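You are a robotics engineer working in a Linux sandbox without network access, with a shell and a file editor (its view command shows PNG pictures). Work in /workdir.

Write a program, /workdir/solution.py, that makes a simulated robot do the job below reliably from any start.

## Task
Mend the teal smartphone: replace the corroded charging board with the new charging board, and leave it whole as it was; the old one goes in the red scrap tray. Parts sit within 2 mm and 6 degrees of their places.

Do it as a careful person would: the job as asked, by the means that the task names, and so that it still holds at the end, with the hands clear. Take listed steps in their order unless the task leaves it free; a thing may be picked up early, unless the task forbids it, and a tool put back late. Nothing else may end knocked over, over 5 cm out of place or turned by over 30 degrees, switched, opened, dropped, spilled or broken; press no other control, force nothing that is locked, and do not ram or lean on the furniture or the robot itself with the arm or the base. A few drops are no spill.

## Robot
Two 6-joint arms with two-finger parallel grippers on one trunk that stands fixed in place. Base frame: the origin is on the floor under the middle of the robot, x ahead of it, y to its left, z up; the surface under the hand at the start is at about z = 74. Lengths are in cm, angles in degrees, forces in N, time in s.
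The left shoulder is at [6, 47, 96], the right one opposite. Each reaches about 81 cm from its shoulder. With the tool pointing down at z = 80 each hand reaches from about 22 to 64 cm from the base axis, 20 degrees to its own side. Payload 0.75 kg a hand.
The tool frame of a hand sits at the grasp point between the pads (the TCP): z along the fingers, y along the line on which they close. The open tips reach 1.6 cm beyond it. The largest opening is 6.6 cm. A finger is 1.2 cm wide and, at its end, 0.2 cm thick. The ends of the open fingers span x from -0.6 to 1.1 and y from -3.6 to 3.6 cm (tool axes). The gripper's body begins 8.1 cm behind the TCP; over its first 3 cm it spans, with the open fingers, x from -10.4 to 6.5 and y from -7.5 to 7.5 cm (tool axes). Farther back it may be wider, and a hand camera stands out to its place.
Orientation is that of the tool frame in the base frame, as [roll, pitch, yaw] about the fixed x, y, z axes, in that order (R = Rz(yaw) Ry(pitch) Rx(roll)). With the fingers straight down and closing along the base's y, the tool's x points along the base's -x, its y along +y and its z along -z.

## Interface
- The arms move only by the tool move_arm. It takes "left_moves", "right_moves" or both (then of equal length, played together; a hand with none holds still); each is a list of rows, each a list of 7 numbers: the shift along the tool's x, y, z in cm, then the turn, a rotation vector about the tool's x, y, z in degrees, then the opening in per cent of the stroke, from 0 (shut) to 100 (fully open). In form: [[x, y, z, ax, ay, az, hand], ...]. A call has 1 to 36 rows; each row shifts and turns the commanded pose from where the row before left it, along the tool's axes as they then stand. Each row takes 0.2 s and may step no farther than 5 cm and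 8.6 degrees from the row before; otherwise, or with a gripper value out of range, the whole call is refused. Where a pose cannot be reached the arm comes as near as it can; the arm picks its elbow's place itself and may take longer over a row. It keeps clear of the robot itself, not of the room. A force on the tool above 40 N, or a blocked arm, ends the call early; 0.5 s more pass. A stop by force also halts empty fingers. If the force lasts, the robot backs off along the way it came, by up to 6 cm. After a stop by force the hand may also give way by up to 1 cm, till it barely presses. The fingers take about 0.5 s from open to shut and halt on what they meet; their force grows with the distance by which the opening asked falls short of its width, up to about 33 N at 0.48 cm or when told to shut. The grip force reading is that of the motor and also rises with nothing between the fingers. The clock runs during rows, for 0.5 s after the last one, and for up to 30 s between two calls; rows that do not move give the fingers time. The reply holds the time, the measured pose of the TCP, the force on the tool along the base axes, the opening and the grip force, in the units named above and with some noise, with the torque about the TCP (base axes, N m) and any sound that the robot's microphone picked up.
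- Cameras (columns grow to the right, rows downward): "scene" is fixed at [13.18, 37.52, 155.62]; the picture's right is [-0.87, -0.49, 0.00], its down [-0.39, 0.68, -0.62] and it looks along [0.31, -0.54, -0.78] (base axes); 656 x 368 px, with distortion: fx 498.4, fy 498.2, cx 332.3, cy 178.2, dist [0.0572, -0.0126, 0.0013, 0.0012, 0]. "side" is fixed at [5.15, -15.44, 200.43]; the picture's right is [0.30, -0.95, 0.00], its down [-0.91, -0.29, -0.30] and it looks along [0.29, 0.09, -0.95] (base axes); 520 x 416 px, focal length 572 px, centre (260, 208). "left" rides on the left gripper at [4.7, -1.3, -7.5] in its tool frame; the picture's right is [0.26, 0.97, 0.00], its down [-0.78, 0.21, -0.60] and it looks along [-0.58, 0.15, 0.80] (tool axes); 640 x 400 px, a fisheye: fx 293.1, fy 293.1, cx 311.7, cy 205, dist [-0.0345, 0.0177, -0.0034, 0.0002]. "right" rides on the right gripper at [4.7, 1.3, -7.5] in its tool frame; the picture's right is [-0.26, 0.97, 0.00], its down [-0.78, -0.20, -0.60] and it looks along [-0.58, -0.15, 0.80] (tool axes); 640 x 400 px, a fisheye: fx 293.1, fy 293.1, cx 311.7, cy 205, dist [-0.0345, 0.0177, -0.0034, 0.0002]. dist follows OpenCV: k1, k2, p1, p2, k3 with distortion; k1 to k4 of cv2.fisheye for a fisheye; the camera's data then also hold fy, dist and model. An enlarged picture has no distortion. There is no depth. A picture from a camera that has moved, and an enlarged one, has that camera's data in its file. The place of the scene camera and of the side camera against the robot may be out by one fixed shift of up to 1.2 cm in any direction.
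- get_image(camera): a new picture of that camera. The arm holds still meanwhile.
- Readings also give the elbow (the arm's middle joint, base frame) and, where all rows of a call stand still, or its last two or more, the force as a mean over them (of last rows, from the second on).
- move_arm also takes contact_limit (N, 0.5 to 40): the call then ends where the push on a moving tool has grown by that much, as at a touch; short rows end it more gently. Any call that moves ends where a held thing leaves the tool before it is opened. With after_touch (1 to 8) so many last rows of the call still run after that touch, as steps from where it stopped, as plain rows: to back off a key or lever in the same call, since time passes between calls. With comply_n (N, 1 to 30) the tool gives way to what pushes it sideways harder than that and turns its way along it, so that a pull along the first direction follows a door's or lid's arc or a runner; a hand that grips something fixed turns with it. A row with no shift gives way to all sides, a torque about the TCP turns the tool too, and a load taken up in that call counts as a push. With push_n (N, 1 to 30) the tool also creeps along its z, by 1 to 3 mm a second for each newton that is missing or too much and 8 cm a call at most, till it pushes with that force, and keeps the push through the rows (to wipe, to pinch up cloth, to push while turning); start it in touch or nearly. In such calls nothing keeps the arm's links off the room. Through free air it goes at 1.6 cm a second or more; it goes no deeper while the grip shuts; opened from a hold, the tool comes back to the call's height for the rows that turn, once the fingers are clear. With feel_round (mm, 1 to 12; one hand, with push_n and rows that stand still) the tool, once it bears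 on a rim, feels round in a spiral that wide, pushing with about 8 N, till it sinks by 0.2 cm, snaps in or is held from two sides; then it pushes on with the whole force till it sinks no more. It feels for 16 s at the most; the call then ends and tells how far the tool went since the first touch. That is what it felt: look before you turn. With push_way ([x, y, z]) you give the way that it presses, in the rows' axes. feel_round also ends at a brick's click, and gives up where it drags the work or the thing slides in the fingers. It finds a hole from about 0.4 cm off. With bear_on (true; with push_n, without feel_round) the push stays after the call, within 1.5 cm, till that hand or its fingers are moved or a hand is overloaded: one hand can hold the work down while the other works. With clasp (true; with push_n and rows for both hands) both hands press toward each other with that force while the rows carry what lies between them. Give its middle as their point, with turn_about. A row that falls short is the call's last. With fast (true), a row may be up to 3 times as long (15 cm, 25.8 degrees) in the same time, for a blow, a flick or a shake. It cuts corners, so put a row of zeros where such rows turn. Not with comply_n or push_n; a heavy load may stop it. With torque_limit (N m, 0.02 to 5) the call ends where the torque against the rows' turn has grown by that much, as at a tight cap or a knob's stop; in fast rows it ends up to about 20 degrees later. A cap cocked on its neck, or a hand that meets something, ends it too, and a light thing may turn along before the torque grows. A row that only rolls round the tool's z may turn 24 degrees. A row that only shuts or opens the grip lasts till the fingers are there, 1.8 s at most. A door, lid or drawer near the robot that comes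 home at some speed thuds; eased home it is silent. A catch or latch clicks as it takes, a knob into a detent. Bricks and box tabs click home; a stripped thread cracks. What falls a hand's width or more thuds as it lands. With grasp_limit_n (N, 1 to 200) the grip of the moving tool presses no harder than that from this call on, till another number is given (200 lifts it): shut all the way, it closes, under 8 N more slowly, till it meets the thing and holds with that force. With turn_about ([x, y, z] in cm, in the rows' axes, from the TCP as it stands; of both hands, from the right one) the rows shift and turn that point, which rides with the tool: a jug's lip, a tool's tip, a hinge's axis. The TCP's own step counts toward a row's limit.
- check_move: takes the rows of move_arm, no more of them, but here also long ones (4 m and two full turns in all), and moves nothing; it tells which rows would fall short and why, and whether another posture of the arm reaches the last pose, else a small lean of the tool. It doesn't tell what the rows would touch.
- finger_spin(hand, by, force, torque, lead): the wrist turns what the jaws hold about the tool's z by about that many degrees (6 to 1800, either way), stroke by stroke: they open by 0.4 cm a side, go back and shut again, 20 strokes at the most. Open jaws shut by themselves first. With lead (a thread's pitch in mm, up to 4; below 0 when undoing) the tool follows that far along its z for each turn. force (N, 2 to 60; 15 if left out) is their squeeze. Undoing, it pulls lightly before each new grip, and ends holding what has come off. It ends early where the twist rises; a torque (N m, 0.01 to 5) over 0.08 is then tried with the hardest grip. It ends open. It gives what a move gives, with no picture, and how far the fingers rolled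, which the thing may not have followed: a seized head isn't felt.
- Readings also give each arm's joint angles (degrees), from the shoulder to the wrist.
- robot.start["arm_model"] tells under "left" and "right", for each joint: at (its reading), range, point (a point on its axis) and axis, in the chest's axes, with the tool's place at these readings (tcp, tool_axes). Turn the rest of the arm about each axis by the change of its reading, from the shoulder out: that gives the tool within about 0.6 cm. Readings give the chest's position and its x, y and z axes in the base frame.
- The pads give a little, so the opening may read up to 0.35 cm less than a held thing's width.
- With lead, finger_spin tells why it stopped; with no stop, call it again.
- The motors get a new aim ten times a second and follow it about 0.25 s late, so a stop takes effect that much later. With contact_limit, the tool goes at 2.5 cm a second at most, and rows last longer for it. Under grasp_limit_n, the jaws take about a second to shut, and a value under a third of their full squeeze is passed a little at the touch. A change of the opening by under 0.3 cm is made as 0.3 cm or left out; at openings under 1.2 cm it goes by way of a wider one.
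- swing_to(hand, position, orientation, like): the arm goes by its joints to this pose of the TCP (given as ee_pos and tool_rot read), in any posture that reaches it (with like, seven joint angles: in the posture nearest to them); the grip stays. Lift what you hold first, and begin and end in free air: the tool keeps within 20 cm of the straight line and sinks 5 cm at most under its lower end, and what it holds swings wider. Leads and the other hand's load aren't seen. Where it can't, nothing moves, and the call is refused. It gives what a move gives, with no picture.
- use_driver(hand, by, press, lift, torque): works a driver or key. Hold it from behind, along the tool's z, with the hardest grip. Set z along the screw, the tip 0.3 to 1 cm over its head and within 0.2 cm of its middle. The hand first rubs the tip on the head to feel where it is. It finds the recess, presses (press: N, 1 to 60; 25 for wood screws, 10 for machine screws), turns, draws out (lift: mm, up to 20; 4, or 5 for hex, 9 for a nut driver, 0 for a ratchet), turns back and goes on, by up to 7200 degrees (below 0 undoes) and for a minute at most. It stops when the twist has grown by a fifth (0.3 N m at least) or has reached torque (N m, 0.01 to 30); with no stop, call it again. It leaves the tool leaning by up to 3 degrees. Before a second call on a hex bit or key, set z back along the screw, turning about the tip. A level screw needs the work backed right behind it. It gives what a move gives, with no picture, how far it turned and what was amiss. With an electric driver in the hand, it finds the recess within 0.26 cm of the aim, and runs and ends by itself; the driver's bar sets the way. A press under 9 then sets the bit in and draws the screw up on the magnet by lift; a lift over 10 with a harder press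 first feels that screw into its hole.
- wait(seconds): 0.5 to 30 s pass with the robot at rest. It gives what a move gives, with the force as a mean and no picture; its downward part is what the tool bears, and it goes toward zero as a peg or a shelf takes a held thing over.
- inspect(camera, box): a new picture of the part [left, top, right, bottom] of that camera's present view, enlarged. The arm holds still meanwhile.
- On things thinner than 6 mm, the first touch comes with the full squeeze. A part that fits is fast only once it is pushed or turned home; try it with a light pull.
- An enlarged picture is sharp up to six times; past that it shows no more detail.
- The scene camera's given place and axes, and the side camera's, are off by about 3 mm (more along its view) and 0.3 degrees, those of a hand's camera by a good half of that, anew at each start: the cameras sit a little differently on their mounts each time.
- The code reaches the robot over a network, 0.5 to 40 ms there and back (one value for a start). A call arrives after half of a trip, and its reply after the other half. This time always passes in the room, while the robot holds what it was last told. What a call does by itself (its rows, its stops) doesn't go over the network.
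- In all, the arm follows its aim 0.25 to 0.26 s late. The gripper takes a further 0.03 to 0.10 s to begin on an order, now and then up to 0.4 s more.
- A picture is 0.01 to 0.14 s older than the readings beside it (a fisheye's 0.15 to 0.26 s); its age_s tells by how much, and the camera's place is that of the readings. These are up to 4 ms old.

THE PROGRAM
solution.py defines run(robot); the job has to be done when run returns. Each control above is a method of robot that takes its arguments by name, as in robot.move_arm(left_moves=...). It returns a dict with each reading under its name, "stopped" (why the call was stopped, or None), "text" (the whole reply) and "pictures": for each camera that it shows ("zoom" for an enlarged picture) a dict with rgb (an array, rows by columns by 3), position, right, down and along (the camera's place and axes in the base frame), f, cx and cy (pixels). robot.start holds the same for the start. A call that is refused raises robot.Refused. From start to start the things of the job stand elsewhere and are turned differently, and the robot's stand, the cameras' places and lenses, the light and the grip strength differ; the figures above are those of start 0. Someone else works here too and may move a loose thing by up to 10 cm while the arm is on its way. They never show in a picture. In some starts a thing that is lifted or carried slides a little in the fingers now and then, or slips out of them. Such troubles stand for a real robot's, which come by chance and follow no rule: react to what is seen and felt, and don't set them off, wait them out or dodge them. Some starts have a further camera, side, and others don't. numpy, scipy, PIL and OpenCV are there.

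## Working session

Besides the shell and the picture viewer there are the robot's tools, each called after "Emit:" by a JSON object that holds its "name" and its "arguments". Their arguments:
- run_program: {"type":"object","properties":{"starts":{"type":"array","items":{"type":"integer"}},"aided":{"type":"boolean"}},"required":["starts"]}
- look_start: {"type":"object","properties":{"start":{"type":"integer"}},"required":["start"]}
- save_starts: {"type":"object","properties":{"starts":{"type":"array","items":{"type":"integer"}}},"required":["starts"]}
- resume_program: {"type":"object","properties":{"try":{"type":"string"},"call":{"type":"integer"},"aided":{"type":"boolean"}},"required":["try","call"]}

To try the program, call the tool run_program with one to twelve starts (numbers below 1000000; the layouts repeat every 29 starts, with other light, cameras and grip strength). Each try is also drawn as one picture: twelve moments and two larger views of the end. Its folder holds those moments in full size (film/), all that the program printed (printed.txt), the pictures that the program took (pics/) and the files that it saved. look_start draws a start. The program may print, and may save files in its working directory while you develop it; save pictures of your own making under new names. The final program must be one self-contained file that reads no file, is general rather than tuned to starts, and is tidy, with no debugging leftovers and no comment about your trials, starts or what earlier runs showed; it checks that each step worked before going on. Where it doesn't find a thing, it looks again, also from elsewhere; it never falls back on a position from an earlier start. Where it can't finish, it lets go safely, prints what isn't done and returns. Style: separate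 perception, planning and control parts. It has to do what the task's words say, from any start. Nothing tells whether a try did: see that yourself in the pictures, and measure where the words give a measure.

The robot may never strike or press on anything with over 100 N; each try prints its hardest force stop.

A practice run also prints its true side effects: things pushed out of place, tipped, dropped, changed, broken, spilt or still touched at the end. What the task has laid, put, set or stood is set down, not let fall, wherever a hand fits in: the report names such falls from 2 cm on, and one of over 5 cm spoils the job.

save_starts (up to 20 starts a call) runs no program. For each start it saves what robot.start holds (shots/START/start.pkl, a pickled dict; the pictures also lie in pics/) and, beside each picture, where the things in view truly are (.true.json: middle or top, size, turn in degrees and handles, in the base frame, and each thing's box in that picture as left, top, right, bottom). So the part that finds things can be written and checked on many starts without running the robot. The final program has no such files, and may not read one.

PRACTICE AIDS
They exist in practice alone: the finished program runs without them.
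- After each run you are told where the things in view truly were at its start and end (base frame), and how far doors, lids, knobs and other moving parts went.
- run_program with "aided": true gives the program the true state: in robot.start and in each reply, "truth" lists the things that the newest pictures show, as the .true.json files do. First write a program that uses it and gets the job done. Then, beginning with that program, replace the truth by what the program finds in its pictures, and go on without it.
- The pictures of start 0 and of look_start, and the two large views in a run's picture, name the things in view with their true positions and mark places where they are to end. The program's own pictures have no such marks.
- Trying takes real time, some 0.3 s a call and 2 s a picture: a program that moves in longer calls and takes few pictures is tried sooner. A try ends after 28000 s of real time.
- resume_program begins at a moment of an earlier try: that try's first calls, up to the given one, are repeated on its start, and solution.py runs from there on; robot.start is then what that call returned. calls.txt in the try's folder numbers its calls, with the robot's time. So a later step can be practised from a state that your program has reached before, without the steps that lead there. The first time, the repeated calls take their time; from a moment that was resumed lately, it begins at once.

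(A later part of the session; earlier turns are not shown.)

View /workdir/view/a.png

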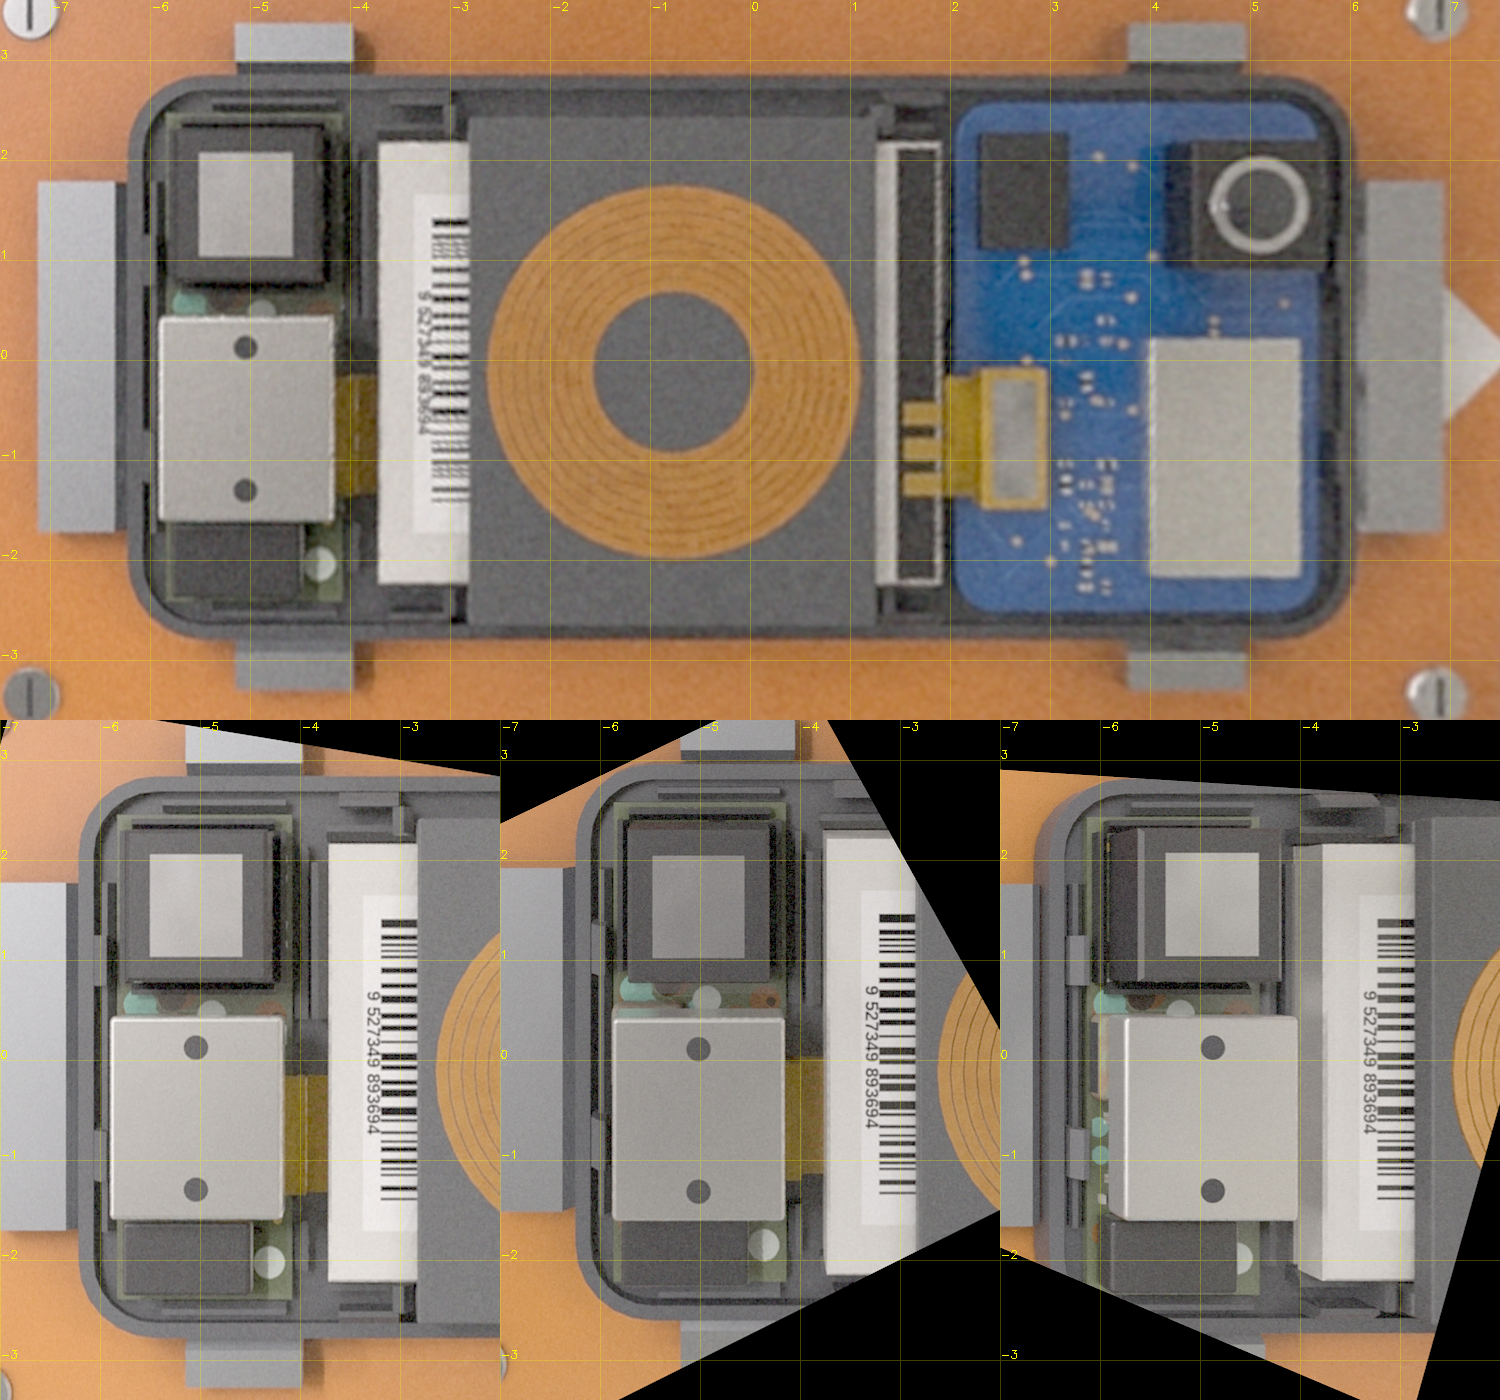

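```bash
cd /workdir; ls; ls src tools runs; wc -l src/* tools/*; cat src/a_base.py src/b_solid.py src/c_models.py
```

```text
pics
runs
shots
solution.py
src
start0
tools
view
runs:
003_start1
004_start1
005_start8
006_start8
007_start8
008_start8
009_start8
010_start8

src:
a_base.py
b_solid.py
c_models.py
d_vision.py
f_kin.py

tools:
dv.py
ex.py
lib0.py
lib1.py
mk.sh
mont.py
ov.py
plot.py
util.py
   56 src/a_base.py
   74 src/b_solid.py
   29 src/c_models.py
  221 src/d_vision.py
   43 src/f_kin.py
   83 tools/dv.py
   86 tools/ex.py
   31 tools/lib0.py
   80 tools/lib1.py
    2 tools/mk.sh
   15 tools/mont.py
   18 tools/ov.py
   24 tools/plot.py
   27 tools/util.py
  789 total
"""Mend the teal smartphone: swap its corroded charging board for the new one.

The file has four parts: shapes (what things look like), perception (where they are),
control (moving the soft arms) and planning (the steps of the repair and their checks).
Lengths are in cm and angles in degrees.  Poses are 4 x 4 matrices.
"""
import cv2
import numpy as np
from scipy.spatial import ConvexHull
from scipy.spatial.transform import Rotation


class Trouble(Exception):
    """A step could not be done."""


def turn(vector):
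    return Rotation.from_rotvec(vector, degrees=True).as_matrix()


def turn_of(matrix):
    return Rotation.from_matrix(matrix).as_rotvec(degrees=True)


def pose(position=(0, 0, 0), rotation=None, yaw=0.0):
    result = np.eye(4)
    result[:3, :3] = turn([0, 0, yaw]) if rotation is None else rotation
    result[:3, 3] = position
    return result


def inverse(p):
    return pose(-p[:3, :3].T @ p[:3, 3], p[:3, :3].T)


def apply(p, points):
    return np.asarray(points, float) @ p[:3, :3].T + p[:3, 3]


def nudge(step):
    """The pose for a small step: three shifts, then a rotation vector."""
    return pose(step[:3], turn(step[3:]))


def step_of(p):
    return np.r_[p[:3, 3], turn_of(p[:3, :3])]


def yaw_of(p):
    return float(np.degrees(np.arctan2(p[1, 0], p[0, 0])))


def wrap(angle, period=360.0):
    return (angle + period / 2) % period - period / 2


# ----------------------------------------------------------------------------- shapes

class Solid:
    """A convex solid of one colour, with the edges by which it can be found."""

    def __init__(self, corners, colour, edges=(), side=None):
        planes = ConvexHull(corners).equations
        self.planes = planes[np.unique(planes.round(5), axis=0, return_index=True)[1]]
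        self.corners = np.asarray(corners, float)
        self.colour = np.array(colour, float)
        self.side = 0.7 * self.colour if side is None else np.array(side, float)
        self.edges = list(edges)


def prism(outline, z0, z1, colour, side=None, sharp=True):
    low = np.c_[outline, np.full(len(outline), z0)]
    top = np.c_[outline, np.full(len(outline), z1)]
    rings = [top, low] if z1 - z0 > 0.08 else [top]
    edges = [(ring[i - 1], ring[i]) for ring in rings for i in range(len(ring))]
    return Solid(np.r_[low, top], colour, edges if sharp else (), side)


def box(x0, x1, y0, y1, z0, z1, colour, radius=0.0, **options):
    corners = [(x1, y1), (x0, y1), (x0, y0), (x1, y0)]
    if radius:
        signs = np.array([(1, 1), (-1, 1), (-1, -1), (1, -1)])
        corners = [c - radius * s + radius * np.array([np.cos(a), np.sin(a)])
                   for k, (c, s) in enumerate(zip(np.array(corners), signs))
                   for a in np.radians(90 * k + np.arange(0, 91, 22.5))]
    return prism(np.array(corners, float), z0, z1, colour, **options)


def disc(x, y, radius, z0, z1, colour, **options):
    angles = np.radians(np.arange(0, 360, 18))
    return prism(np.c_[x + radius * np.cos(angles), y + radius * np.sin(angles)], z0, z1, colour, **options)


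class Body:
    """A rigid thing made of solids."""

    def __init__(self, solids, spacing=0.1):
        self.solids = solids
        self.corners = np.concatenate([s.corners for s in solids])
        self.middles = np.array([(s.corners.min(0) + s.corners.max(0)) / 2 for s in solids])
        self.radii = np.array([np.linalg.norm(s.corners - m, axis=1).max() for s, m in zip(solids, self.middles)])
        points, tangents = [np.zeros((0, 3))], [np.zeros((0, 3))]
        for solid in solids:
            for a, b in solid.edges:
                length = np.linalg.norm(b - a)
                count = max(1, int(length / spacing))
                points.append(a + np.outer((np.arange(count) + 0.5) / count, b - a))
                tangents.append(np.tile((b - a) / length, (count, 1)))
        self.points, self.tangents = np.concatenate(points), np.concatenate(tangents)

    def cast(self, origin, rays):
        """How far each unit ray goes till it meets the body, and the colour there."""
        depth, colour = np.full(len(rays), np.inf), np.zeros((len(rays), 3))
        offsets = self.middles - origin
        near = (offsets ** 2).sum(1)[:, None] - (offsets @ rays.T) ** 2 < self.radii[:, None] ** 2
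        for solid, candidates in zip(self.solids, near):
            index = np.flatnonzero(candidates)
            if not len(index):
                continue
            rate = rays[index] @ solid.planes[:, :3].T
            reach = -(solid.planes[:, :3] @ origin + solid.planes[:, 3]) / np.where(rate == 0, 1e-12, rate)
            entries = np.where(rate < 0, reach, -np.inf)
            enter, leave = entries.max(1), np.where(rate >= 0, reach, np.inf).min(1)
            hit = (enter < leave) & (enter > 0) & (enter < depth[index])
            on_top = solid.planes[entries[hit].argmax(1), 2] > 0.5
            depth[index[hit]] = enter[hit]
            colour[index[hit]] = np.where(on_top[:, None], solid.colour, solid.side)
        return depth, colour


BENCH_GREY = np.array([140.0, 138.0, 135.0])
ORANGE, TEAL, STEEL, BLACK = (175, 82, 28), (35, 100, 100), (150, 150, 150), (25, 25, 25)
STOP_GREY, WHITE, FINGER_GREY = (95, 95, 97), (180, 175, 170), (35, 33, 32)

HOLDER = Body(
    [box(-8.2, 8.2, -4.39, 4.39, -1.4, 0, ORANGE, radius=0.58)]
    + [disc(x, y, 0.29, 0, 0.1, (120, 118, 115)) for x in (-7.42, 7.42) for y in (-3.61, 3.61)]
    + [box(x - 0.6, x + 0.6, y - 0.2, y + 0.2, 0, 0.44, STOP_GREY, side=(45, 45, 45))
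       for x in (-4.6, 4.6) for y in (-3.24, 3.24)]
    + [box(x - 0.4, x + 0.4, -1.8, 1.8, 0, 0.44, STOP_GREY, side=(45, 45, 45)) for x in (-6.85, 6.85)])
COVER = Body([box(-6.3, 6.3, -2.9, 2.9, 0.46, 1.38, TEAL, radius=0.78, side=(50, 75, 75)),
              disc(4.97, 1.55, 0.7, 1.38, 1.42, BLACK), box(4.67, 5.29, 0.09, 0.5, 1.38, 1.39, WHITE)])
FRAME = Body([box(-6.3, 6.3, -2.9, 2.9, 0, 0.46, (35, 35, 37), radius=0.78)])


def finger(sign):
    """One finger in the tool frame, with the gripping edge of its tip at y = 0."""
    blade = np.array([(0.89, 0, 1.6), (0.89, 0.18, 1.6), (-0.1, 0, 1.57), (-0.1, 0.18, 1.57),
                      (1.88, 0.53, -3.4), (1.88, 2.41, -3.4), (-1.88, 0.5, -3.4), (-1.88, 2.41, -3.4)]) * [1, sign, 1]
    edges = [(blade[a], blade[b]) for a, b in ((0, 1), (0, 2), (1, 5), (2, 6), (0, 4))]
    profile = [(1.9 + 1.1 * np.cos(a), -5.3 + 1.1 * np.sin(a)) for a in np.radians(range(0, 360, 30))]
    profile += [(1.9, -3.4), (-1.9, -3.4), (-2.6, -5.5), (-2.6, -8.0), (2.6, -8.0)]
    knuckle = np.array([(x, sign * y, z) for x, z in profile for y in (0.55, 3.0)])
    return Body([Solid(blade, FINGER_GREY, edges, FINGER_GREY), Solid(knuckle, FINGER_GREY, (), FINGER_GREY)], 0.04)


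FINGERS = {sign: finger(sign) for sign in (-1, 1)}
```

```bash
cd /workdir; cat src/d_vision.py src/f_kin.py
```

```text
# ----------------------------------------------------------------------------- perception

class View:
    """A picture with its lens.  Points are given in the camera's own frame."""

    def __init__(self, picture):
        self.rgb = picture["rgb"]
        self.height, self.width = self.rgb.shape[:2]
        self.focal = np.array([picture["f"], picture.get("fy", picture["f"])], float)
        self.centre = np.array([picture["cx"], picture["cy"]], float) - 0.5
        self.model, self.dist = picture.get("model"), picture.get("dist")
        axes = np.c_[picture["right"], picture["down"], picture["along"]]
        self.pose = pose(picture["position"], Rotation.from_matrix(axes).as_matrix())
        self.smooth = cv2.GaussianBlur(self.rgb.astype(np.float32), (0, 0), 0.8)

    def bend(self, flat):
        k, r2 = self.dist, (flat ** 2).sum(-1, keepdims=True)
        x, y = flat[..., :1], flat[..., 1:]
        skew = np.concatenate([2 * k[2] * x * y + k[3] * (r2 + 2 * x * x),
                               k[2] * (r2 + 2 * y * y) + 2 * k[3] * x * y], -1)
        return flat * (1 + r2 * (k[0] + r2 * (k[1] + r2 * k[4]))) + skew

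    def stretch(self, angle):
        k, a2 = self.dist, angle ** 2
        return 1 + a2 * (k[0] + a2 * (k[1] + a2 * (k[2] + a2 * k[3])))

    def project(self, points):
        if self.model == "fisheye":
            radius = np.linalg.norm(points[..., :2], axis=-1, keepdims=True) + 1e-12
            angle = np.arctan2(radius, points[..., 2:])
            flat = points[..., :2] / radius * angle * self.stretch(angle)
        else:
            flat = points[..., :2] / np.maximum(points[..., 2:], 1e-3)
            if self.model:
                flat = self.bend(np.clip(flat, -1.5, 1.5))
        return flat * self.focal + self.centre

    def rays(self, pixels):
        flat = (pixels - self.centre) / self.focal
        if self.model == "fisheye":
            angle = radius = np.linalg.norm(flat, axis=-1, keepdims=True) + 1e-12
            for _ in range(5):
                angle = radius / self.stretch(angle)
            return np.concatenate([flat / radius * np.sin(angle), np.cos(angle)], -1)
        ideal = flat
        for _ in range(5 if self.model else 0):
            ideal = ideal + flat - self.bend(ideal)
        rays = np.concatenate([ideal, np.ones_like(ideal[..., :1])], -1)
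        return rays / np.linalg.norm(rays, axis=-1, keepdims=True)

    def holds(self, pixels, margin=3):
        inside = (pixels > margin).all(-1) & (pixels < [self.width - 1 - margin, self.height - 1 - margin]).all(-1)
        if self.model == "fisheye":
            inside &= np.linalg.norm((pixels - self.centre) / self.focal, axis=-1) < 1.0
        return inside

    def sample(self, pixels):
        grid = pixels.astype(np.float32).reshape(len(pixels), -1, 2)
        values = cv2.remap(self.smooth, grid[..., 0], grid[..., 1], cv2.INTER_LINEAR, borderMode=cv2.BORDER_REPLICATE)
        return values.reshape(*pixels.shape[:-1], 3)


def cast(scene, rays):
    """Depth, colour and index of the body that each camera ray meets first in a list of (body, pose)."""
    depth, colour, which = np.full(len(rays), np.inf), np.tile(BENCH_GREY, (len(rays), 1)), np.full(len(rays), -1)
    for index, (body, place) in enumerate(scene):
        back = inverse(place)
        d, c = body.cast(back[:3, 3], rays @ back[:3, :3].T)
        nearer = d < depth
        depth[nearer], colour[nearer], which[nearer] = d[nearer], c[nearer], index
    return depth, colour, which


def tone(colour):
    return np.log(colour + 18.0)


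class Edges:
    """The visible edge points of some bodies in one view, with the edge strength across each of them."""

    STRIDE = 0.5

    def __init__(self, view, scene, targets, frame, reach, limit=900, vague=()):
        self.view = view
        points = np.concatenate([apply(scene[i][1], scene[i][0].points) for i in targets])
        tangents = np.concatenate([scene[i][0].tangents @ scene[i][1][:3, :3].T for i in targets])
        pixels = view.project(points)
        keep = np.flatnonzero(view.holds(pixels, 5) & (points[:, 2] > 1))
        keep = keep[np.random.default_rng(0).permutation(len(keep))[:3 * limit]]
        points, tangents, pixels = points[keep], tangents[keep], pixels[keep]
        self.index = keep  # DEV
        along = view.project(points + 0.01 * tangents) - pixels
        normals = along[:, ::-1] * [1, -1] / (np.linalg.norm(along, axis=1, keepdims=True) + 1e-12)
        offsets = np.array([0, -1.3, 1.3, -5.0, 5.0])
        probes = pixels[None] + offsets[:, None, None] * normals[None]
        depth, colour, which = cast(scene, view.rays(probes.reshape(-1, 2)))
        depth, colour, which = depth.reshape(5, -1), colour.reshape(5, -1, 3), which.reshape(5, -1)
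        distance = np.linalg.norm(points, axis=1)
        contrast = tone(colour[2]) - tone(colour[1])
        good = (depth[0] > distance - 0.01) & ~np.isin(which, vague).any(0)
        good &= np.linalg.norm(contrast, axis=1) > 0.55
        keep = np.flatnonzero(good)[:limit]
        self.points = apply(inverse(frame), points[keep])
        self.index = self.index[keep]  # DEV
        self.pixels, self.normals = pixels[keep], normals[keep]
        self.scale = view.focal[0] / np.median(distance[keep]) if len(keep) else 1.0
        self.count = len(keep)
        self.span = int(np.ceil((reach * self.scale + 2) / self.STRIDE))
        if self.count:
            self.measure(contrast[keep])

    def measure(self, contrast):
        steps = np.arange(-self.span - 3, self.span + 4) * self.STRIDE
        sideways = self.normals[:, None, ::-1] * [1, -1]
        line = self.pixels[:, None] + steps[None, :, None] * self.normals[:, None]
        values = sum(self.view.sample(line + k * sideways) for k in (-1.5, 0, 1.5)) / 3
        size = np.linalg.norm(contrast, axis=1)[:, None]
        way = (contrast / size)[:, None]
        change = tone(values[:, 6:]) - tone(values[:, :-6])
        match = (change * way).sum(2)
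        stray = np.linalg.norm(change - match[..., None] * way, axis=2)
        self.strength = np.tanh(np.maximum(match - 0.6 * stray, 0) / (0.45 * np.minimum(size, 1.6)))
        self.slope = ((values[:, 5:-1] - values[:, 1:-5]) * np.sign(way)).sum(2)

    def shifts(self, frame):
        """How far each point has moved across its edge, in pixels, with the bodies at this pose."""
        return ((self.view.project(apply(frame, self.points)) - self.pixels) * self.normals).sum(1)

    def jacobian(self, frame):
        base = self.shifts(frame)
        return base, np.stack([(self.shifts(frame @ nudge(d * 1e-3)) - base) * 1e3 for d in np.eye(6)], 1)

    def score(self, shifts):
        index = np.clip(np.rint(shifts / self.STRIDE).astype(int) + self.span, 0, 2 * self.span)
        return self.strength[np.arange(self.count), index].sum(-1)

    def nearest(self, shifts, window):
        """For each point the best edge near its present shift: its place in pixels, and its strength."""
        rows = np.arange(self.count)
        steps = np.arange(-self.span, self.span + 1) * self.STRIDE
        weighted = self.strength * np.exp(-0.5 * ((steps - shifts[:, None]) / window) ** 2)
        index = np.clip(weighted.argmax(1), 1, 2 * self.span - 1)
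        strength = self.strength[rows, index]
        for _ in range(3):
            around = np.stack([self.slope[rows, index + k] for k in (0, -1, 1)])
            index = np.clip(index + np.array([0, -1, 1])[around.argmax(0)], 1, 2 * self.span - 1)
        a, b, c = (self.slope[rows, index + k] for k in (-1, 0, 1))
        fine = np.clip(0.5 * (a - c) / np.minimum(a - 2 * b + c, -1e-6), -0.6, 0.6)
        return steps[index] + fine * self.STRIDE, strength


class Fit:
    """A fitted pose, the share of its edges that were found, their number and the spread of the result."""

    def __init__(self, frame, support=0.0, count=0, covariance=None):
        self.frame, self.support, self.count = frame, support, count
        self.covariance = np.eye(6) * 1e4 if covariance is None else covariance


def sweep(edge_sets, frame, reach, twist):
    """The best shift and turn in the frame's own plane, tried out on a grid."""
    cell = max(reach / 12, 1.0 / max(e.scale for e in edge_sets))
    line = np.arange(-int(reach / cell), int(reach / cell) + 1) * cell
    radius = max(np.linalg.norm(e.points[:, :2], axis=1).max() for e in edge_sets)
    turns = int(min(8, np.radians(twist) * radius / cell))
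    grid = np.stack(np.meshgrid(line, line), -1).reshape(-1, 2)
    best, best_score = frame, -1.0
    for angle in np.arange(-turns, turns + 1) * twist / max(turns, 1):
        turned, total = frame @ pose(yaw=angle), 0.0
        for edges in edge_sets:
            base, jacobian = edges.jacobian(turned)
            total = total + edges.score(base + grid @ jacobian[:, :2].T)
        total = total * (1 - 0.08 * (grid ** 2).sum(1) / reach ** 2 - 0.04 * (angle / max(twist, 1e-6)) ** 2)
        if total.max() > best_score:
            best, best_score = turned @ pose([*grid[total.argmax()], 0]), total.max()
    return best


def polish(edge_sets, frame, prior, spread, windows):
    """Robust least squares on the edge distances, with the pose held to its prior by the given spread."""
    stiffness = np.diag(1.0 / np.asarray(spread, float) ** 2)
    for window in windows:
        normal, pull = stiffness.copy(), -stiffness @ step_of(inverse(prior) @ frame)
        found = 0.0
        for edges in edge_sets:
            shifts, jacobian = edges.jacobian(frame)
            places, strength = edges.nearest(shifts, window)
            misses = places - shifts
            weights = strength * np.exp(-0.5 * (misses / window) ** 2) * (strength > 0.2) / (4.0 * window) ** 2
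            normal += jacobian.T @ (jacobian * weights[:, None])
            pull += jacobian.T @ (weights * misses)
            found += ((np.abs(misses) < 1.5) & (strength > 0.3)).sum()
        frame = frame @ nudge(np.linalg.solve(normal, pull))
    count = sum(e.count for e in edge_sets)
    return Fit(frame, found / count, count, np.linalg.inv(normal))


def fit(views, movers, others, frame, spread, reach=0.3, twist=0.0, vague=()):
    """Find the pose, in the camera, of a frame that carries the movers.

    movers lists (body, pose in the frame); others and vague list (body, pose in the camera).
    Both hide what lies behind them, but no edge next to a vague body is used.
    """
    prior, result = frame, Fit(frame)
    for stage in range(3):
        scene = [(body, frame @ place) for body, place in movers] + list(others) + list(vague)
        unsure = list(range(len(scene) - len(vague), len(scene)))
        search = (1.6 * reach + 0.05 * twist, min(reach, 0.2), 0.06)[stage]
        edge_sets = [Edges(v, scene, range(len(movers)), frame, search, vague=unsure) for v in views]
        edge_sets = [e for e in edge_sets if e.count >= 8]
        if not edge_sets:
            return result
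        wide = max(2.5, 0.3 * reach * max(e.scale for e in edge_sets))
        if stage == 0:
            frame = sweep(edge_sets, frame, reach, twist)
        windows = (np.geomspace(wide, 2.0, 6), (2.5, 2.0, 1.5, 1.2), (1.3, 1.0, 1.0))[stage]
        result = polish(edge_sets, frame, prior, spread, windows)
        frame = result.frame
    return result


# ----------------------------------------------------------------------------- control

class Chain:
    """The kinematics of one arm, in the base frame."""

    LIVE = [0, 1, 3, 4, 5, 6]

    def __init__(self, start, side):
        model = start["arm_model"][side]
        chest = np.array(start["chest position"]).round(1)
        self.zero = np.array(model["at"])[self.LIVE]
        self.range = np.array(model["range"])[self.LIVE]
        self.points = np.array(model["point"])[self.LIVE] + chest
        self.axes = np.array(model["axis"])[self.LIVE]
        self.axes /= np.linalg.norm(self.axes, axis=1, keepdims=True)
        self.tool = pose(model["tcp"] + chest, Rotation.from_matrix(np.transpose(model["tool_axes"])).as_matrix())
        self.shoulder = self.points[1]

    def forward(self, joints):
        """The tool's pose and its Jacobian, per degree."""
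        carried, axes, points = np.eye(4), [], []
        for axis, point, rotation in zip(self.axes, self.points, turn(self.axes * (joints - self.zero)[:, None])):
            axes.append(carried[:3, :3] @ axis)
            points.append(apply(carried, point))
            carried = carried @ pose(point - rotation @ point, rotation)
        tool = carried @ self.tool
        return tool, np.c_[np.radians(np.cross(axes, tool[:3, 3] - np.array(points))), axes].T

    def solve(self, tool, joints):
        for _ in range(80):
            now, jacobian = self.forward(joints)
            step = np.linalg.solve(jacobian.T @ jacobian + 1e-5 * np.eye(6), jacobian.T @ miss(tool, now))
            joints = joints + step * min(1.0, 15 / (np.abs(step).max() + 1e-12))
            if np.abs(step).max() < 1e-4:
                break
        return joints


def miss(goal, now):
    """The shift and the turn, along the outer axes, that lead from one pose to another."""
    return np.r_[goal[:3, 3] - now[:3, 3], turn_of(goal[:3, :3] @ now[:3, :3].T)]
```

```bash
cd /workdir; cat tools/ex.py; cat /tmp/e1.py; cat tools/dv.py; cat tools/mk.sh
```

```text
import pickle
np.set_printoptions(precision=3,suppress=True,linewidth=200)
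class Log:
    def __init__(s,robot): s.r=robot; s.log=[]; s.start=robot.start; s.Refused=robot.Refused; s.n=0
    def __getattr__(s,n):
        def f(**k):
            r=getattr(s.r,n)(**k); s.n+=1; s.log.append((n,k,{a:b for a,b in r.items() if a!='pictures'})); return r
        return f
    def note(s,**k): s.log.append(('note',k,s.n))
    def save(s): pickle.dump(({a:b for a,b in s.start.items() if a!='pictures'},s.log),open('log.pkl','wb'))
def down(yaw=0,pitch=0,roll=0): return turn([0,0,yaw])@turn([0,pitch,0])@turn([roll,0,0])@np.diag([-1.,1,-1])
TIP=pose([0.4,0,1.59])
class X:
    """exploration hand; poses of the finger tips in the holder frame"""
    def __init__(s,robot,side,W):
        s.r=robot;s.side=side;s.k=Chain(robot.start,side);s.take(robot.start);s.aim=s.read.copy();s.g=100
        s.m0=inverse(s.k.tool)@View(robot.start['pictures'][side]).pose;s.mount=s.m0.copy();s.fix=inverse(W);s.W=W;s.wide=View(robot.start["pictures"][side]);s.scene=[HOLDER,FRAME,COVER]
    def take(s,r):
        a=s.side;s.last=r;s.read=pose(r[a+'_ee_pos'],Rotation.from_euler('xyz',r[a+'_tool_rot'],degrees=True).as_matrix())
        s.q=s.k.solve(s.read,np.array(r[a+'_joint angles'])[s.k.LIVE]);s.gap=r[a+'_finger_gap']
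    def tip(s): return s.fix@s.read@TIP
    def send(s,aims,g=None,hold=0,step=3,**kw):
        s.g=s.g if g is None else g;rows=[]
        for aim in aims:
            d=miss(aim,s.aim);n=int(max(1,np.ceil(np.linalg.norm(d[:3])/step),np.ceil(np.linalg.norm(d[3:])/7)))
            for i in range(n):
                nx=pose(s.aim[:3,3]+d[:3]/n,turn(d[3:]/n)@s.aim[:3,:3]);rows.append([*map(float,step_of(inverse(s.aim)@nx)),s.g]);s.aim=nx
        rows+=[[0,0,0,0,0,0,s.g]]*hold
        for k in range(0,len(rows),36): s.take(s.r.move_arm(**{s.side+'_moves':rows[k:k+36]},**kw))
        if s.last['stopped'] or 'sound' in s.last['text'] or 'hear' in s.last['text']: print('  !!',s.last['stopped'],[l for l in s.last['text'].split('\n') if not l.startswith(('left_','right_','chest','time','left j','right j'))])
    def grip(s,g,**kw): s.send([],g*100/6.6,hold=4,**kw)
    def goal(s,p,R): return inverse(s.fix)@pose(p,R)@inverse(TIP)
    def go(s,p,R,**kw): s.send([s.goal(p,R)],**kw)
    def off(s): return s.k.solve(s.aim,s.q)-s.q
    def settle(s,p,R,n=8,tol=0.04,ztol=0.1):
        for i in range(n):
            G=s.goal(p,R);e=miss(G,s.read)
            if np.abs(e[:2]).max()<tol and abs(e[2])<ztol and np.abs(e[3:]).max()<0.7: break
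            dq=s.k.solve(G,s.q)-s.q;o=s.off();qa=s.q+o+dq*0.8
            if dq[1]>0.1: qa[1]=s.q[1]+max(o[1],0.1)+dq[1]*0.7
            elif dq[1]<-0.15: qa[1]=s.q[1]+min(o[1],-1.6)+dq[1]*0.7
            else: qa[1]=s.q[1]-0.5
            s.send([s.k.forward(qa)[0]])
        s.show(f'settle {i}',p,R)
    def show(s,t,p=None,R=None):
        T=s.tip();print(s.r.n,t,'tip',T[:3,3],'rot',turn_of(T[:3,:3]@(down() if R is None else R).T).round(1),'err',None if p is None else T[:3,3]-p,'off',s.off().round(1),'F',s.last[s.side+'_force'],'gap',s.gap,s.last[s.side+'_grip_force'])
    def fingers(s,gap=None): return [(FINGERS[k],inverse(s.mount)@pose([0,k*(s.gap if gap is None else gap)/2,0])) for k in(-1,1)]
    def shot(s,box):
        r=s.r.inspect(camera=s.side,box=[int(b) for b in box]);s.truth={t['name']:t for t in r.get('truth',[])};return View(r['pictures']['zoom'])
    def calib(s):
        vs=[];s.grip(6.6);v=s.shot([170,60,470,260]);mv=[(FINGERS[k],pose([0,k*s.gap/2,0])) for k in(-1,1)]
        r=fit([v],mv,[],inverse(s.mount),[.2,.2,.2,.2,.2,.2],reach=0.35);s.mount=inverse(r.frame);print('mount',s.mount[:3,3],r.support,r.count)
    def look(s,box=(160,0,480,300),reach=0.4,vague=(),extra=()):
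        v=s.shot(box);cam=v.pose@inverse(s.m0)
        fr=inverse(s.fix@cam@s.mount);fr0=fr
        for rr in ([reach,reach/2,0.3] if reach>1 else [reach]):
            r=fit([v],[(b,np.eye(4)) for b in s.scene],[],fr,[.5,.5,.5,3,3,3],reach=rr,twist=4*(rr>1),vague=s.fingers()+list(vague));fr=r.frame
        if r.support>0.5: s.fix=inverse(fr)@inverse(s.mount)@inverse(cam)
        print(s.r.n,'look',round(r.support,2),r.count,'change',miss(inverse(fr)@inverse(s.mount)@TIP,inverse(fr0)@inverse(s.mount)@TIP))
        s.r.note(frame=fr,mount=s.mount,gap=s.gap,side=s.side)
        for b in extra: s.shot(b);s.r.note(frame=fr,mount=s.mount,gap=s.gap,side=s.side)
        return v
    def slide(s,d,steps=1,**kw):
        a=s.aim.copy();a[:3,3]+=s.fix[:3,:3].T@np.array(d,float);s.send([a],step=np.linalg.norm(d)/steps+1e-6,**kw)
def tr(h,names=None):
    for n,t in h.truth.items():
        if n in('white battery','square loudspeaker','charging coil','amber link cable','connector guard','corroded charging board','teal back cover','new charging board','smartphone frame') and (names is None or any(k in n for k in names)): print('   T',n,np.array(t['centre'])-h.W[:3,3],t['size'],t['yaw'],t['tilt'],np.array(t['foot_top_z'])-75.4)
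def at(h,P,half):
    v=h.wide;u=v.project(apply(inverse(h.fix@h.read@h.mount),np.array([P],float)))[0]
    x=np.clip(u[0],half,640-half);y=np.clip(u[1],half,400-half);return [x-half,y-half,x+half,y+half]
def survey(h,pts,poses=None,half=60):
    for p,R in poses or (([-1,0,6],down(0,12)),([-3,0,5],down(-50,0)),([-3,0,5],down(50,0)),([-5,0,4],down(0,-10))):
        h.go(p,R,hold=2);h.look(box=at(h,[-1,0,0.5],140),reach=0.8,extra=[at(h,P,half) for P in pts])
def pick(h,p,R,opening,above=1.3,force=None,pull=6):
    p=np.array(p,float);h.grip(opening)
    h.go(p+[0,0,3],R,hold=2);h.look()
    h.settle(p+[0,0,above],R);h.look()
    h.settle(p+[0,0,0.6*above],R,n=3);h.settle(p,R,n=5);h.look(extra=[(240,70,400,230)]);h.show('down',p,R)
    h.grip(0,**({} if force is None else dict(grasp_limit_n=force)));h.show('grip',p,R);h.look(extra=[(240,70,400,230)])
    for i in range(pull):
        h.slide([0,0,0.5]);h.show('lift')
    h.shot((240,70,400,230))
def drop(h,p,R,opening):
    p=np.array(p,float)
    h.go(p+[0,0,4],R);h.settle(p+[0,0,1],R,n=3);h.settle(p+[0,0,0],R,n=4);h.slide([0,0,-0.4]);h.show('set')
    h.grip(opening);h.shot((200,30,440,270));h.slide([0,0,4]);h.shot((200,0,440,240))
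def run(robot):
    robot=Log(robot)
    h=X(robot,'right',pose([48.8,-14.5,75.4]))
    h.go([-16,-8,8],down(0,10));h.calib()
    h.go([-1,0,8],down(),hold=2);h.look(reach=2)
    h.go([0,0,4],down(),hold=2);h.look()
    h.settle([0,0,2.5],down());h.look()
    h.settle([0,0,1.7],down());h.look()
    h.settle([0,0,0.75],down());h.look()
    h.grip(0);h.show('grip');h.look()
    for i in range(8):
        h.slide([0,0,0.5]);h.show('lift')
    h.scene=[HOLDER,FRAME]
    h.slide([0,0,2])
    drop(h,[-16,-10,-1.1],down(),6.6);tr(h)
    h.slide([0,0,4])
    survey(h,[[-5,0,0.8],[-1,0,0.8],[4,0,0.8]]);tr(h)
    robot.save()
    pickle.dump({k:v for k,v in h.__dict__.items() if k not in('r','scene','k','wide')},open('h.pkl','wb'))
import sys,glob,os,json,pickle
sys.path.insert(0,'/workdir/tools')
from util import load,last,mont
for f in sorted(glob.glob('/workdir/src/[a-y]_*.py')): exec(compile(open(f).read(),f,'exec'))
np.set_printoptions(precision=3,suppress=True,linewidth=200)
def overlay(view,scene,targets,vague=(),gain=1.0,scale=1.0):
    im=(255*(view.rgb[...,::-1]/255.)**(1/gain)).astype(np.uint8).copy()
    if scale!=1: im=cv2.resize(im,None,fx=scale,fy=scale,interpolation=cv2.INTER_CUBIC)
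    e=Edges(view,scene,targets,np.eye(4),0.05,limit=4000,vague=vague)
    if e.count:
        pl,s=e.nearest(np.zeros(e.count),1.0)
        for p,a,b in zip(e.pixels,pl,s):
            cv2.circle(im,tuple(int(round(x)) for x in ((p+0.5)*scale-0.5)*16),16,(0,255,0) if abs(a)<1.5 and b>0.3 else (0,0,255),-1,cv2.LINE_AA,4)
    return im
def top(view,frame,z,xr,yr,s=60,grid=1.0,gain=1.0):
    xs=np.arange(xr[0],xr[1],1/s);ys=np.arange(yr[1],yr[0],-1/s)
    X,Y=np.meshgrid(xs,ys);P=np.stack([X,Y,np.full_like(X,z)],-1)
    u=view.project(apply(frame,P)).astype(np.float32)
    im=cv2.remap(view.rgb,u[...,0],u[...,1],cv2.INTER_CUBIC)[...,::-1].copy()
    if gain!=1: im=(255*(im/255.)**(1/gain)).astype(np.uint8)
    if grid:
        o=im.copy()
        gx=np.arange(np.ceil(xr[0]/grid)*grid,xr[1],grid);gy=np.arange(np.ceil(yr[0]/grid)*grid,yr[1],grid)
        for x in gx: k=int(round((x-xr[0])*s)); cv2.line(o,(k,0),(k,im.shape[0]),(0,255,255),1)
        for y in gy: k=int(round((yr[1]-y)*s)); cv2.line(o,(0,k),(im.shape[1],k),(0,255,255),1)
        im=cv2.addWeighted(im,0.75,o,0.25,0)
        for x in gx: cv2.putText(im,f'{x:.3g}' if abs(x)>1e-6 else '0',(int(round((x-xr[0])*s))+1,10),0,0.38,(0,255,255))
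        for y in gy: cv2.putText(im,f'{y:.3g}' if abs(y)>1e-6 else '0',(0,int(round((yr[1]-y)*s))-2),0,0.38,(0,255,255))
    return im
def mount0(side):
    s=1 if side=='right' else -1
    R=np.c_[[-0.2555*s,0.9668,0],[-0.776,-0.205*s,-0.5965],[-0.5765,-0.1525*s,0.8026]]
    return pose([4.7,1.3*s,-7.5],Rotation.from_matrix(R).as_matrix())
def fing(mount,gap): return [(FINGERS[s],inverse(mount)@pose([0,s*gap/2,0])) for s in(-1,1)]
def resample(body,like,spacing):
    out=[np.zeros((0,3))]
    for s,t in zip(body.solids,like.solids):
        for (a,b),(c,d) in zip(s.edges,t.edges):
            n=max(1,int(np.linalg.norm(d-c)/spacing)); out.append(a+np.outer((np.arange(n)+0.5)/n,b-a))
    return np.concatenate(out)
class Lite:
    def __init__(s,solids): s.solids=solids
def adjust(build,P,sig,groups,windows=(4,3,2,1.5,1.2,1.0),spacing=0.1,verbose=True,pose_spread=(1,1,1,5,5,5)):
    """build(P)->dict name->solids.  groups: dicts views, frame, movers [(name,pose)], others, vague, (spread,prior)"""
    P=dict(P);P0=dict(P);names=[n for n in P if sig.get(n,sig.get('*',0))>0];n=len(names)
    for g in groups: g.setdefault('prior',g['frame'].copy())
    for w in windows:
        B={k:Body(v,spacing) for k,v in build(P).items()}
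        D={k:np.zeros((len(b.points),3,n)) for k,b in B.items()}
        for i,nm in enumerate(names):
            Q=dict(P);Q[nm]+=1e-3
            for k,v in build(Q).items(): D[k][:,:,i]=(resample(Lite(v),B[k],spacing)-B[k].points)*1e3
        N=n+6*len(groups);H=np.zeros((N,N));b=np.zeros(N);tot=fnd=0;rs=[]
        for i,nm in enumerate(names): k=1/sig.get(nm,sig.get('*'))**2;H[i,i]+=k;b[i]+=k*(P0[nm]-P[nm])
        for gi,g in enumerate(groups):
            ix=np.r_[np.arange(n),n+6*gi+np.arange(6)];k=1/np.array(g.get('spread',pose_spread),float)**2
            H[ix[n:],ix[n:]]+=k;b[ix[n:]]-=k*step_of(inverse(g['prior'])@g['frame'])
            for vi,v in enumerate(g['views']):
                mv=g['movers'][vi] if isinstance(g['movers'],dict) else g['movers']
                vague=g.get('vague',[]);scene=[(B[m],g['frame']@p) for m,p in mv]+g.get('others',[])+vague
                e=Edges(v,scene,range(len(mv)),g['frame'],3*w/v.focal[0]*12,limit=2500,vague=list(range(len(scene)-len(vague),len(scene))))
                if e.count<5: continue
                sh,J=e.jacobian(g['frame']);pl,st=e.nearest(sh,w);r=pl-sh
                dP=np.concatenate([np.einsum('ij,njk->nik',p[:3,:3],D[m]) for m,p in mv])[e.index]
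                A=np.c_[np.einsum('ni,nik->nk',J[:,:3],dP),J];wt=st*np.exp(-0.5*(r/w)**2)*(st>0.2)/(3*w)**2
                H[np.ix_(ix,ix)]+=A.T@(A*wt[:,None]);b[ix]+=A.T@(wt*r);tot+=e.count;ok=(abs(r)<1.5)&(st>0.3);fnd+=ok.sum();rs.append(r[ok])
        d=np.linalg.solve(H,b)
        for i,nm in enumerate(names): P[nm]+=d[i]
        for gi,g in enumerate(groups): g['frame']=g['frame']@nudge(d[n+6*gi:n+6*gi+6])
    sd=np.sqrt(np.diag(np.linalg.inv(H)))
    if verbose:
        print('support',round(fnd/tot,3),tot,'rms',np.concatenate(rs).std().round(3))
        print('; '.join(f'{nm} {P[nm]:.3f}({sd[i]*1000:.0f})' for i,nm in enumerate(names)))
    return P
def shots(d):
    st,log=pickle.load(open(d+'/log.pkl','rb'))
    fs=sorted(glob.glob(d+'/pics/*zoom.png'));n=sum(1 for l in log if l[0]=='inspect');fs=fs[len(fs)-n:];out=[];k=0
    for i,(nm,a,r) in enumerate(log):
        if nm=='inspect':
            o=dict(file=fs[k],truth={t['name']:t for t in r.get('truth',[])},cam=a['camera']);k+=1
            if i+1<len(log) and log[i+1][0]=='note': o.update(log[i+1][1])
            out.append(o)
    return out
#!/bin/bash
cat src/[a-f]_*.py tools/ex.py $1 > solution.py
```

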